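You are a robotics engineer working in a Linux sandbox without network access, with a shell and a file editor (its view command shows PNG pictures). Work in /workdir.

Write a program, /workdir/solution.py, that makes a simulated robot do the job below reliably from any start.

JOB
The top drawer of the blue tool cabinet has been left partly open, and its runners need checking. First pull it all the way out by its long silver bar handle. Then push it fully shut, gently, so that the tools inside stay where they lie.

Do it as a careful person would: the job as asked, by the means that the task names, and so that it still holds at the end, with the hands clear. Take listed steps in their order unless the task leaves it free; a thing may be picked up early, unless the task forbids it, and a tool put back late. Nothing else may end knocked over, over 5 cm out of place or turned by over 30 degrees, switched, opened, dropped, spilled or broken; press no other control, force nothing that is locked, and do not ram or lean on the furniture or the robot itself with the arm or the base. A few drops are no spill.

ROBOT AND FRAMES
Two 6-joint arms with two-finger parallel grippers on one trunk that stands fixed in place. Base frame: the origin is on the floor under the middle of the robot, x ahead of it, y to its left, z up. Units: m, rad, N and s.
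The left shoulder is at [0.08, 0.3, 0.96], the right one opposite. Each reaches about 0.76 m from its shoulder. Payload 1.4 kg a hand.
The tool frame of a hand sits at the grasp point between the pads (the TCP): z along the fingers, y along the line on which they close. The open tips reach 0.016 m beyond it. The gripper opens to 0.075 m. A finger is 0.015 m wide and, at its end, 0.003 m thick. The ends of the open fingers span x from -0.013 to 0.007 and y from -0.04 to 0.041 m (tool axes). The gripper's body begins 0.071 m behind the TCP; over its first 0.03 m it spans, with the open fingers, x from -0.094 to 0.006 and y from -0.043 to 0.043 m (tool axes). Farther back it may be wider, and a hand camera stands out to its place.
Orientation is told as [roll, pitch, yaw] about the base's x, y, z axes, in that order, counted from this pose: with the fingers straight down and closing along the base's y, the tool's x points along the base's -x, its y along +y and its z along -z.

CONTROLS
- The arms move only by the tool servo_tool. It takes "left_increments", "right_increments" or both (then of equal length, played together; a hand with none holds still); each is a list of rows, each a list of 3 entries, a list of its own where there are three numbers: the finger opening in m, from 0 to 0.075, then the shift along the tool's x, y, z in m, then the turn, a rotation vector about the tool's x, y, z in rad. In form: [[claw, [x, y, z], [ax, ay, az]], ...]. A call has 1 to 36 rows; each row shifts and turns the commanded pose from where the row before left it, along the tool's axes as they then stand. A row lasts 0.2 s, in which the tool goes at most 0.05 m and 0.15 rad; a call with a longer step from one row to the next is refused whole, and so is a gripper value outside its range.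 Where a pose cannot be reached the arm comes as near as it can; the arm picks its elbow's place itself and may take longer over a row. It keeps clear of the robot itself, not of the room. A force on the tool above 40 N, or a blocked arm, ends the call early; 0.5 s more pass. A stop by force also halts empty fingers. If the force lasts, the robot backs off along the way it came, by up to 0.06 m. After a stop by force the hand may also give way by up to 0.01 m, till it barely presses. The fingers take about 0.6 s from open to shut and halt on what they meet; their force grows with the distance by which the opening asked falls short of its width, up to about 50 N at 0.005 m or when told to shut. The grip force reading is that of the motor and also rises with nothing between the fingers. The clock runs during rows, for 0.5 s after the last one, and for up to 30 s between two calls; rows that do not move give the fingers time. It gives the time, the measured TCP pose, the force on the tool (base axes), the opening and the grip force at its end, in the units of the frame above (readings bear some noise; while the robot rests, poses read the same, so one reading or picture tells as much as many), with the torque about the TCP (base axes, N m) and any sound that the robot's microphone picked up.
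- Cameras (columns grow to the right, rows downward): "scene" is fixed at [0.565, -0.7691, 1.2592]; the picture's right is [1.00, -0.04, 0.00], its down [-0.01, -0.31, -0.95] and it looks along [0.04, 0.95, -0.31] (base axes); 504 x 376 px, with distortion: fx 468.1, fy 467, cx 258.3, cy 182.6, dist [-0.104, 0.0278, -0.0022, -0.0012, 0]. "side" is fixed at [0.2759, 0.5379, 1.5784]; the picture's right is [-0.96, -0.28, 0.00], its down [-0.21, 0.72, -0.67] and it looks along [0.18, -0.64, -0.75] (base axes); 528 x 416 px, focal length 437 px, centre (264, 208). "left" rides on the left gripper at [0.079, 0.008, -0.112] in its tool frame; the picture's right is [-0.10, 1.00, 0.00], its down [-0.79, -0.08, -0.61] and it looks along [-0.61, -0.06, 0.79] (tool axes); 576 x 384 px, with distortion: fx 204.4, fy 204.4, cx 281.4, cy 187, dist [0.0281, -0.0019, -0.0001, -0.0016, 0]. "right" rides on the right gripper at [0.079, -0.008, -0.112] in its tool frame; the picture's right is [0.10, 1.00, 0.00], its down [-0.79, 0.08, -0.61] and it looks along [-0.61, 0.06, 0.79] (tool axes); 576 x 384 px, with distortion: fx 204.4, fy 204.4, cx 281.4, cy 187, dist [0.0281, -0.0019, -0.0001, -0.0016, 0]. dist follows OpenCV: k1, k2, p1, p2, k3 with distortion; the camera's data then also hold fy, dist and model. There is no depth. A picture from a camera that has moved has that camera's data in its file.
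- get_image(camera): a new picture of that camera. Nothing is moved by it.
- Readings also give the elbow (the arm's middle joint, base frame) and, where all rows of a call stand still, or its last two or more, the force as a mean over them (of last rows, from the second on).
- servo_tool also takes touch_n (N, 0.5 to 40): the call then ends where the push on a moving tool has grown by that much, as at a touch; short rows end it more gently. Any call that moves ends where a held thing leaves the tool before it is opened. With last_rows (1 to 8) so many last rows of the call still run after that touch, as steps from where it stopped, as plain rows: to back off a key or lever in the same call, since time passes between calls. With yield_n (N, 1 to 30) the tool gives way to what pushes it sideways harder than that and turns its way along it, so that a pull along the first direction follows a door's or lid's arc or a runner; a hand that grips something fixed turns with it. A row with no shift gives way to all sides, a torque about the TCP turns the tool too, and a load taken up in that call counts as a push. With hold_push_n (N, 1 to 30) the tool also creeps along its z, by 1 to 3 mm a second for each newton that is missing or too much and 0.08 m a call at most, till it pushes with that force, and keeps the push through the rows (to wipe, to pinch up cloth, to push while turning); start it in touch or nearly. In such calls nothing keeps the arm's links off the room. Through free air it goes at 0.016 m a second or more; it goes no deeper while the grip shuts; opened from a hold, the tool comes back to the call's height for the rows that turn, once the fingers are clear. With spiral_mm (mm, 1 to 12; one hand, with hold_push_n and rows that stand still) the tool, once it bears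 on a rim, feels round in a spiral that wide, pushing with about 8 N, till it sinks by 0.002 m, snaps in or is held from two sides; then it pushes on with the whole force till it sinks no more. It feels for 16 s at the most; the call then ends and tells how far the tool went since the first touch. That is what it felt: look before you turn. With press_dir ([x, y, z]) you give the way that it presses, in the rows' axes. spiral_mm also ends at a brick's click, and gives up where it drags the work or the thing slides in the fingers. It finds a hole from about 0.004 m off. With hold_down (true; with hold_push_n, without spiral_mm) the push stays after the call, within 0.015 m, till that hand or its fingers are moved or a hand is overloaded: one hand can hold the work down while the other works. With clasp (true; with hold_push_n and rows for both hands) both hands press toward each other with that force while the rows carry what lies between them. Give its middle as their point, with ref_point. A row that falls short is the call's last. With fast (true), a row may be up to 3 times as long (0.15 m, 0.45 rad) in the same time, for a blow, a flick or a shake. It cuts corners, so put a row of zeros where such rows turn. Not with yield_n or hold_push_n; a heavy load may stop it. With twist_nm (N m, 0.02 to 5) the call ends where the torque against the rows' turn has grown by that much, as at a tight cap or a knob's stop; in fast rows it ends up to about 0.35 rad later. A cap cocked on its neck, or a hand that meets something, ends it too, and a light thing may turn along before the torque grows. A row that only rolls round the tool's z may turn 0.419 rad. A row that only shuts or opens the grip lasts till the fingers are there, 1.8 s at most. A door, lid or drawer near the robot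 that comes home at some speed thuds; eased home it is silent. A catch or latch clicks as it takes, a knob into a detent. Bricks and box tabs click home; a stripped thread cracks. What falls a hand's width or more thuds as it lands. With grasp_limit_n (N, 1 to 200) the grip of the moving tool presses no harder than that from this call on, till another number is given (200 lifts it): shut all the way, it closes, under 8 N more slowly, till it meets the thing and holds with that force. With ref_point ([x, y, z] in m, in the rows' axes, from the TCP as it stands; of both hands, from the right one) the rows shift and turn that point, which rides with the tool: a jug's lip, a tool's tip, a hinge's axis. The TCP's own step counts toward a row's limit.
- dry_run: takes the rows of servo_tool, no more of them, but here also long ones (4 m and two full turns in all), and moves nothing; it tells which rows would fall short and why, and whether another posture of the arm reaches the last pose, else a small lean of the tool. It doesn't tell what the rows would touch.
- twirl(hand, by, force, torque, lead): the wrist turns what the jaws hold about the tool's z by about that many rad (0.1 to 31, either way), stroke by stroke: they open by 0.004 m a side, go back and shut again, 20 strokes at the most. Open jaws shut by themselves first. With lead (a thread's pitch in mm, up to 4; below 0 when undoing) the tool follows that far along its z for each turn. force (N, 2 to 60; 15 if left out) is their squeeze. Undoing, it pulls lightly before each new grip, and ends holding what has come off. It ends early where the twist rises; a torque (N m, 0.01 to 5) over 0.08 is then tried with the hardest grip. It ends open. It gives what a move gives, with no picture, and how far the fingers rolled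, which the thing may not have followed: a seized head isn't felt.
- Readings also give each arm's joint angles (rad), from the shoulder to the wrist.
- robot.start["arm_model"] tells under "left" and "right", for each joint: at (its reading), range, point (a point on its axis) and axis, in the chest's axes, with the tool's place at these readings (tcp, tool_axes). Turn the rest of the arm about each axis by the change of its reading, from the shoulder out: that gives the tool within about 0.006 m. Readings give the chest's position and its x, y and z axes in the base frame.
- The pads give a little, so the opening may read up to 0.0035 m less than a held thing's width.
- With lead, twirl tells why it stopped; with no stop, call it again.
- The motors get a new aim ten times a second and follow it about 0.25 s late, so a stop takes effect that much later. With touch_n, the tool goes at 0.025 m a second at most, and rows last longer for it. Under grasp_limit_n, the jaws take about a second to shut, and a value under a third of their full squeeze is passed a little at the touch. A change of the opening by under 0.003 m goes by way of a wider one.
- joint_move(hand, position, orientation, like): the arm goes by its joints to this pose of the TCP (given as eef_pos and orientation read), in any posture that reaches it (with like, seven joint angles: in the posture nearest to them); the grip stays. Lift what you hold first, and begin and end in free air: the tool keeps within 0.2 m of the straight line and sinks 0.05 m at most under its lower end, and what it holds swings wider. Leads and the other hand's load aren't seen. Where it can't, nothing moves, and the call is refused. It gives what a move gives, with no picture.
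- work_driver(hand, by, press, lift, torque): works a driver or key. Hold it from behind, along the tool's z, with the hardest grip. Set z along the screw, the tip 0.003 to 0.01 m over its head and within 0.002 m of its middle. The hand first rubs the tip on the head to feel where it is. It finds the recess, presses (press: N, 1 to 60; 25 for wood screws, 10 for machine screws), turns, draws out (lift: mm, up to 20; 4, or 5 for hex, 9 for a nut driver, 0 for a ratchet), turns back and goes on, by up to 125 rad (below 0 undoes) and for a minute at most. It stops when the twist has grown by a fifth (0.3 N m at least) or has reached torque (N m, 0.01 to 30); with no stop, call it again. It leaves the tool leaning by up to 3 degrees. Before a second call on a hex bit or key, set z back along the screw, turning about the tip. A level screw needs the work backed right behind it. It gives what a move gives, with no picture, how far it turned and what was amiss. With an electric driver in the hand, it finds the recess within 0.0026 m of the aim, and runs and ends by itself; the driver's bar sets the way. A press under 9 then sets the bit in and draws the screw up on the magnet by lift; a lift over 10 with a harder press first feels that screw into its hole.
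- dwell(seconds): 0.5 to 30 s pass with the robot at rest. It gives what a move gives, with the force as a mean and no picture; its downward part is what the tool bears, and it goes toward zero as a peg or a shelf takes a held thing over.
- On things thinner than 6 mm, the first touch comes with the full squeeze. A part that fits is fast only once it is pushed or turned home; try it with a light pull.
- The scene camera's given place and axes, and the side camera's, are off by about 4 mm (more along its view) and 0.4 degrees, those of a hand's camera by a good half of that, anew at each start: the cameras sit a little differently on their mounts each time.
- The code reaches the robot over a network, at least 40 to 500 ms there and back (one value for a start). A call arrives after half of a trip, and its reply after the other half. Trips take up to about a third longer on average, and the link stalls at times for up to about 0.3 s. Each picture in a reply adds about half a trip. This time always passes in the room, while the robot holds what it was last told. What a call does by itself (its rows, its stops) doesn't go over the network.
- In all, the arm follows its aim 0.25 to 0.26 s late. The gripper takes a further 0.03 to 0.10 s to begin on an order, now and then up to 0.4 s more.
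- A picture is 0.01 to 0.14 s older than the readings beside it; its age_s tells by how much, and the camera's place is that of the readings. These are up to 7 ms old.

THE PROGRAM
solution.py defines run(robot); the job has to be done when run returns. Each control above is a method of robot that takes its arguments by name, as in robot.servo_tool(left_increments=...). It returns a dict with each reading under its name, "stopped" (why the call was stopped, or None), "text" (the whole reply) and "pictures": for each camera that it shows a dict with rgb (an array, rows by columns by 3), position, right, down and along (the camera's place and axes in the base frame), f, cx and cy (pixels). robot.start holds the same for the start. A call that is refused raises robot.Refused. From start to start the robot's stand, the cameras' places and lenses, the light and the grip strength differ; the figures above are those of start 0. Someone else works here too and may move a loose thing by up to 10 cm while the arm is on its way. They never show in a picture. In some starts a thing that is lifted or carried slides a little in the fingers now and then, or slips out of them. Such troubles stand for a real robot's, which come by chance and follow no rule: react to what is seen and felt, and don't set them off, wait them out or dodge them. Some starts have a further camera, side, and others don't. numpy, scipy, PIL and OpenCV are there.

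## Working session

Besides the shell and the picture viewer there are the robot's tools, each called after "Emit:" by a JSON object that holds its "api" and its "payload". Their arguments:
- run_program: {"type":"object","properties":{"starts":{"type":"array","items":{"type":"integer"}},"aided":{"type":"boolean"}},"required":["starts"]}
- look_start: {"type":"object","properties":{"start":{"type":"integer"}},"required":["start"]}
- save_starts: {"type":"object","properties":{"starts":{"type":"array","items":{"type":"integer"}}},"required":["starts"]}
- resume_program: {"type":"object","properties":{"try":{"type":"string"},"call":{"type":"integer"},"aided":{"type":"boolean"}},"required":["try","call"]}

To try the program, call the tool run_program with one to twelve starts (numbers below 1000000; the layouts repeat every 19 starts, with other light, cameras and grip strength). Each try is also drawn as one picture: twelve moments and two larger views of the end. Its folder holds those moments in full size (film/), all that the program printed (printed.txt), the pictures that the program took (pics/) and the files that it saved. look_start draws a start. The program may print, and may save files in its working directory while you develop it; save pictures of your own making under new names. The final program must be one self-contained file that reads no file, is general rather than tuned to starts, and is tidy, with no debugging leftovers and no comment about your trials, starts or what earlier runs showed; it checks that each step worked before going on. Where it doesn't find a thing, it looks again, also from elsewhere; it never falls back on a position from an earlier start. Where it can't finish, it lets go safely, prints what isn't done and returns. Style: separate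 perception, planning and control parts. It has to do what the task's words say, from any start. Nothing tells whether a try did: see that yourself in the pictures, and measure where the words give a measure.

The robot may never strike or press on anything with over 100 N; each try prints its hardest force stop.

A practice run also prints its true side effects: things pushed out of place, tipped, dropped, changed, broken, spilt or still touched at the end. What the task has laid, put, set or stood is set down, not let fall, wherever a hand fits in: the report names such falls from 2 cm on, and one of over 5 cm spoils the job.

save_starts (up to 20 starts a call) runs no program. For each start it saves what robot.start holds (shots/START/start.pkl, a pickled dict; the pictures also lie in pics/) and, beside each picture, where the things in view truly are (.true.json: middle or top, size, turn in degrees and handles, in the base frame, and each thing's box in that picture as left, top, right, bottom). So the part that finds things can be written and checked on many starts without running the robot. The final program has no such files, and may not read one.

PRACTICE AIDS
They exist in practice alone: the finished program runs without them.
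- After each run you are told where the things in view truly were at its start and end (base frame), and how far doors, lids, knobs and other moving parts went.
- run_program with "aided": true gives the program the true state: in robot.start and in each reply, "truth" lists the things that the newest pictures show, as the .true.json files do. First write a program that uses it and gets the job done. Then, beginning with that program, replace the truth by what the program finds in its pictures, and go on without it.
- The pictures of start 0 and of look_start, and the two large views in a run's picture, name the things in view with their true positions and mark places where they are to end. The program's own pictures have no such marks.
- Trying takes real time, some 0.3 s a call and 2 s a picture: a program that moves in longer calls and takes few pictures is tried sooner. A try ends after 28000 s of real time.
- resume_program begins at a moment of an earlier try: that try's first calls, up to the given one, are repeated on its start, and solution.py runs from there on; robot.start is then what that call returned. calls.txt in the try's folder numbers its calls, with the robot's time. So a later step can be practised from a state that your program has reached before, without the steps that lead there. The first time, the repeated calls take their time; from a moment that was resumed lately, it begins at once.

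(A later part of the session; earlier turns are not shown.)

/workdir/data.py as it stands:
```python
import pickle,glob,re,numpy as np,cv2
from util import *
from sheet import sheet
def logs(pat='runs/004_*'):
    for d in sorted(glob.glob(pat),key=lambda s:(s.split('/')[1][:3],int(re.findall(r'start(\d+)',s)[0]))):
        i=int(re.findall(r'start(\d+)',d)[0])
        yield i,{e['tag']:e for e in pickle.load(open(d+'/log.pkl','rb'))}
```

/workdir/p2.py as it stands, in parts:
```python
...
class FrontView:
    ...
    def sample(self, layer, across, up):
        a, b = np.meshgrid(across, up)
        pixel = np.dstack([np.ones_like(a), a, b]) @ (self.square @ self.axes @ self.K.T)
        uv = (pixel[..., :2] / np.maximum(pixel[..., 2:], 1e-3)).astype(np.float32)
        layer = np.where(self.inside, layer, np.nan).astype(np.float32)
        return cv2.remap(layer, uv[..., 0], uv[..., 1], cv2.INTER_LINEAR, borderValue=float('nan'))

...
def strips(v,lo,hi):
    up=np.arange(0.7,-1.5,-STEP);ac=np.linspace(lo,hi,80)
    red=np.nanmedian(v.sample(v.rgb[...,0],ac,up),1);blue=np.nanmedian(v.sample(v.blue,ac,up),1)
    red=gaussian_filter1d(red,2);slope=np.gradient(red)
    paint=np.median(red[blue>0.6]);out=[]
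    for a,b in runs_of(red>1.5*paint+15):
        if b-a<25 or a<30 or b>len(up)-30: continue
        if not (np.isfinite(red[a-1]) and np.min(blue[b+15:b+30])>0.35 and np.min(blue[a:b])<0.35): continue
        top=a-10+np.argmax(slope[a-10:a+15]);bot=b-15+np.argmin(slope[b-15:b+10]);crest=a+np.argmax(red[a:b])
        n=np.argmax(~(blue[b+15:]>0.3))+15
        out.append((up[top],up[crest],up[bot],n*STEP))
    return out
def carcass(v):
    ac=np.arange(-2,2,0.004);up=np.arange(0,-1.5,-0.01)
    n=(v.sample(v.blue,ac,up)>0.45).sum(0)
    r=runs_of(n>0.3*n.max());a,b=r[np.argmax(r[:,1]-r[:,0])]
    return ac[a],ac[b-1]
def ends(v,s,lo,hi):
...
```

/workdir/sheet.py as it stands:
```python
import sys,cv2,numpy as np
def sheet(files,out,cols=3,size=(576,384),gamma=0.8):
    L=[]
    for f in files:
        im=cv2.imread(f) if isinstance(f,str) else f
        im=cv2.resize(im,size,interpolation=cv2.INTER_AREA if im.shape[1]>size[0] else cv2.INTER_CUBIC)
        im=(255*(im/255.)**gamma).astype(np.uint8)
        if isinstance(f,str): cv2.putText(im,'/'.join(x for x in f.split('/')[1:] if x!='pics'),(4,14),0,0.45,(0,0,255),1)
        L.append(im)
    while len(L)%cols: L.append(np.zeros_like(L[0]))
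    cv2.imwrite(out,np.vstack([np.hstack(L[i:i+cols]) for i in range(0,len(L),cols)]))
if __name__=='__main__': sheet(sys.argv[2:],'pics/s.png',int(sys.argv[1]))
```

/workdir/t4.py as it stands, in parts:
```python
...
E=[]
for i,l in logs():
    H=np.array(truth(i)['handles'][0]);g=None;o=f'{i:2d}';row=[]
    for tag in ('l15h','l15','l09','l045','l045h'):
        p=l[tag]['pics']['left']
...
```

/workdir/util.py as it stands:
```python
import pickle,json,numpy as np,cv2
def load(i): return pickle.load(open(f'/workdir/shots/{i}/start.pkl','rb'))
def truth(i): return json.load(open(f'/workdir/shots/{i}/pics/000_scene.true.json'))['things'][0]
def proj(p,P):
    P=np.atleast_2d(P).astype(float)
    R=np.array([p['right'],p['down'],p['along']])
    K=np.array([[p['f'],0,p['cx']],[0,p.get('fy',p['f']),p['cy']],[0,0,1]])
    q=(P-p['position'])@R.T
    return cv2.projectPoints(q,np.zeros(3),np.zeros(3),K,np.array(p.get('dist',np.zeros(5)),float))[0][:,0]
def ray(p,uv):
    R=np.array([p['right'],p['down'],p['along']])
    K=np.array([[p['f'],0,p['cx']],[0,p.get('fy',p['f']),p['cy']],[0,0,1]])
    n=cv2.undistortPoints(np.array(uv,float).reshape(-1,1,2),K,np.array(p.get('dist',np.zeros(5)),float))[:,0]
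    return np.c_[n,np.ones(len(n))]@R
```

View /workdir/pics/s.png

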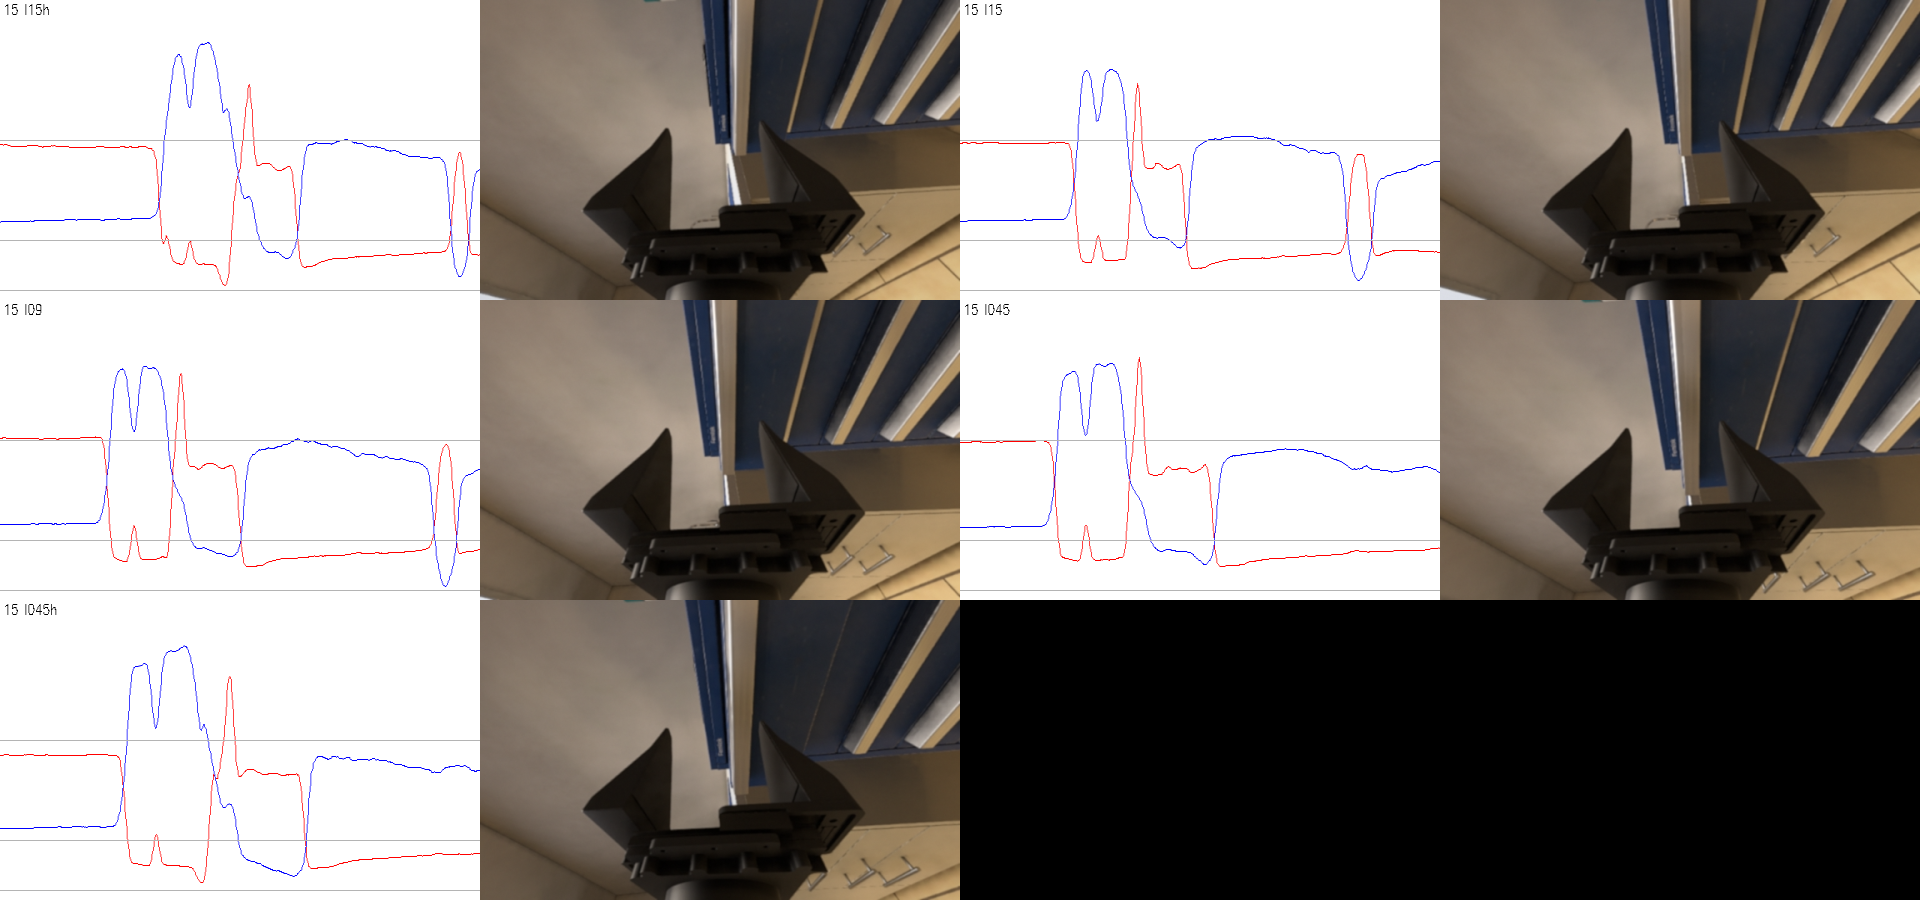

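```bash
cd /workdir && sed -i 's/paint=np.median(red\[blue>0.6\])/paint=np.nanmedian(red[blue>0.6])/' p2.py && python3 - <<'E'
s=open('t4.py').read()
s=s.replace("for i,l in logs():\n    H=np.array(truth(i)['handles'][0]);o=f'{i:2d}'\n","""print('slope',[round(1e3*np.polyfit(1/e[1:4,1],e[1:4,0],1)[0],1) for e in E])
print('slope5',[round(1e3*np.polyfit(1/e[:,1],e[:,0],1)[0],1) for e in E])
for i,l in logs():\n    H=np.array(truth(i)['handles'][0]);o=f'{i:2d}'\n""")
open('t4.py','w').write(s)
E
time python3 t4.py; cat runs/005_start0/calls.txt | head -5 | cut -c1-300
```

```text
 1 |  -19  -47 z -8 |  -19  -29 z -9 |  -10  -18 z-10 |   -5   -7 z -8 |   -8  -23 z -8
 3 |  -30  -51 z 16 |  -29  -30 z 16 |  -24  -24 z 15 |  -20  -20 z 16 |  -19  -19 z 17
 4 |  -22  -44 z -1 |  -15  -23 z -2 |   -7  -12 z -2 |   -5   -6 z -1 |   -5   -6 z  0
 5 |  -11    6 z -2 |   -5  -19 z -3 |   -2  -11 z -3 |    3   -1 z -3 |    2    1 z -1
 6 |  -27  -54 z-10 |  -20  -32 z-11 |  -14  -18 z -9 |  -11  -13 z-10 |  -11  -27 z -9
 7 |  -33  -53 z 12 |  -30  -32 z 13 |  -25  -25 z 12 |  -21  -20 z 12 |  -21  -20 z 13
 8 |  -18   -3 z  3 |  -16  -23 z  2 |  -11  -14 z  2 |   -8   -8 z  3 |   -7   -8 z  5
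12 |  -31  -23 z 11 |  -30  -33 z 11 |  -24  -26 z 10 |  -19  -21 z 11 |  -20  -21 z 12
13 |  -30  -34 z 23 |  -25  -32 z 24 |  -25  -27 z 25 |  -22  -23 z 25 |  -21  -21 z 25
15 |  -10  -35 z-13 |  -10  -29 z-16 |    1  -16 z-15 |    5    7 z-14 |    5   -8 z-10
17 |  -31  -53 z  3 |  -28  -35 z  3 |  -20  -23 z  5 |  -16  -18 z  5 |  -17  -21 z  6
18 |  -24   -9 z  8 |  -19  -24 z  6 |  -14  -17 z  7 |  -12  -13 z  8 |  -12  -13 z  8
crest [23.14  22.823 22.687 22.666 22.721] [0.724 0.743 1.047 1.351 1.302]
outer [25.709 24.72  24.35  23.893 24.577] [2.349 0.499 0.736 1.404 1.431]
slope [np.float64(24.1), np.float64(22.8), np.float64(23.3), np.float64(22.6), np.float64(23.0), np.float64(23.2), np.float64(23.0), np.float64(23.3), np.float64(21.7), np.float64(24.5), np.float64(23.8), np.float64(22.6)]
slope5 [np.float64(23.8), np.float64(23.1), np.float64(24.0), np.float64(23.3), np.float64(23.7), np.float64(23.5), np.float64(23.2), np.float64(23.4), np.float64(22.3), np.float64(24.5), np.float64(24.0), np.float64(23.1)]
 1 | n44 top L0.591  0.019  0.008 low L0.582  0.001 car W0.677  0.038 lip [ 0.005 -0.052] | n44 top L0.597  0.023  0.009 low L0.587  0.005 car W0.681  0.042 lip [-0.033 -0.054]
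 3 | n33 top L0.572  0.003  0.007 low L0.564 -0.017 car W0.656  0.016 lip [-0.034 -0.054] | n33 top L0.589  0.014  0.003 low L0.579 -0.006 car W0.676  0.030 lip [-0.045 -0.049]
 4 | n44 top L0.585  0.015  0.002 low L0.580  0.000 car W0.675  0.036 lip [-0.009 -0.049] | n44 top L0.590  0.018  0.002 low L0.581  0.001 car W0.678  0.037 lip [-0.022 -0.053]
 5 | n33 top L0.586  0.020  0.003 low L0.574 -0.005 car W0.666  0.033 lip [-0.019 -0.034] | n33 top L0.598  0.029  0.003 low L0.585  0.007 car W0.683  0.045 lip [-0.023 -0.04 ]
 6 | n33 top L0.609  0.033 -0.002 low L0.602  0.016 car W0.697  0.053 lip [-0.004 -0.04 ] | n33 top L0.622  0.043  0.007 low L0.610  0.025 car W0.710  0.063 lip [-0.018 -0.047]
 7 | n43 top L0.580  0.010  0.002 low L0.575 -0.005 car W0.665  0.026 lip [-0.039 -0.039] | n43 top L0.587  0.015  0.001 low L0.579 -0.001 car W0.672  0.033 lip [-0.049 -0.04 ]
 8 | n33 top L0.596  0.025 -0.003 low L0.586  0.004 car W0.678  0.039 lip [-0.009 -0.053] | n33 top L0.602  0.029 -0.001 low L0.593  0.009 car W0.691  0.047 lip [-0.019 -0.058]
12 | n33 top L0.592  0.019 -0.001 low L0.585  0.000 car W0.682  0.038 lip [-0.006 -0.04 ] | n33 top L0.604  0.026  0.002 low L0.591  0.004 car W0.691  0.044 lip [-0.026 -0.044]
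13 | n44 top L0.585  0.011 -0.004 low L0.577 -0.008 car W0.667  0.027 lip [-0.003 -0.048] | n44 top L0.588  0.013 -0.004 low L0.579 -0.006 car W0.671  0.030 lip [-0.022 -0.054]
15 | n44 top L0.609  0.033  0.005 low L0.602  0.018 car W0.700  0.055 lip [-0.02  -0.049] | n44 top L0.619  0.041  0.008 low L0.611  0.026 car W0.708  0.063 lip [-0.035 -0.053]
17 | n33 top L0.611  0.032 -0.005 low L0.601  0.013 car W0.696  0.050 lip [-0.024 -0.039] | n33 top L0.615  0.034 -0.001 low L0.603  0.016 car W0.705  0.055 lip [-0.038 -0.043]
18 | n33 top L0.611  0.036 -0.010 low L0.601  0.019 car W0.699  0.057 lip [-0.011 -0.036] | n33 top L0.610  0.035 -0.007 low L0.599  0.017 car W0.698  0.055 lip [-0.03 -0.04]
1 2.5 s servo_tool
2 2.8 s get_image
3 3.2 s get_image
4 4.5 s servo_tool
5 4.8 s get_image
real	0m15.371s
user	0m15.267s
sys	0m1.405s
```

```bash
cd /workdir && cat > v5.py <<'E'
from data import *
from p2 import *
L=[]
def draw(p,t):
    v=FrontView(p);lo,hi=carcass(v);w=hi-lo
    S=strips(v,lo+0.1*w,hi-0.1*w);En=[ends(v,s,lo+0.1*w,hi-0.1*w) for s in S]
    ac=np.arange(hi+0.25,lo-0.35,-0.002);up=np.arange(-0.3,-1.35,-0.002)
    im=np.dstack([np.nan_to_num(v.sample(v.rgb[...,k],ac,up)) for k in (2,1,0)]).astype(np.uint8).copy()
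    for s,e in zip(S,En):
        for a in e:
            x=int((ac[0]-a)/0.002);y=int((up[0]-s[2])/0.002);cv2.line(im,(x,y),(x,y+12),(0,0,255),1)
    print(t,np.round([np.ptp(e) for e in En],3),np.round([np.mean(e) for e in En],3),np.round([s[2] for s in S],3))
    cv2.putText(im,t,(4,14),0,0.5,(0,0,255),1);L.append(im)
for i,l in logs():
    if i in (1,17):
        for c in ('left','right'): draw(l['survey1']['pics'][c],f'{i} {c}')
l=pickle.load(open('runs/003_start0/log.pkl','rb'));print([e['tag'] for e in l])
for c in ('left','right'): draw(l[-1]['pics'][c],f'shut {c}')
sheet(L,'pics/s.png',2,(1000,525))
E
python3 v5.py
```

```text
1 left [1.318 1.144 1.143 0.917] [-0.384 -0.34  -0.339 -0.452] [-0.503 -0.92  -1.168 -1.416]
1 right [1.362 1.17  1.171 1.09 ] [0.422 0.368 0.369 0.409] [-0.504 -0.932 -1.187 -1.442]
17 left [1.53  1.305 1.251] [-0.446 -0.387 -0.412] [-0.584 -1.048 -1.332]
17 right [1.503 1.278 0.912] [0.439 0.381 0.565] [-0.565 -1.019 -1.299]
['survey25', 'survey33', 'survey42', 'pre', 'in', 'shut', 'out', 'home', 'back', 'survey33']
shut left [1.314 1.316 1.322 1.326] [-0.493 -0.495 -0.496 -0.499] [-0.416 -0.704 -0.993 -1.283]
shut right [1.283 1.283 1.284 1.282] [0.469 0.469 0.469 0.469] [-0.393 -0.672 -0.951 -1.229]
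```

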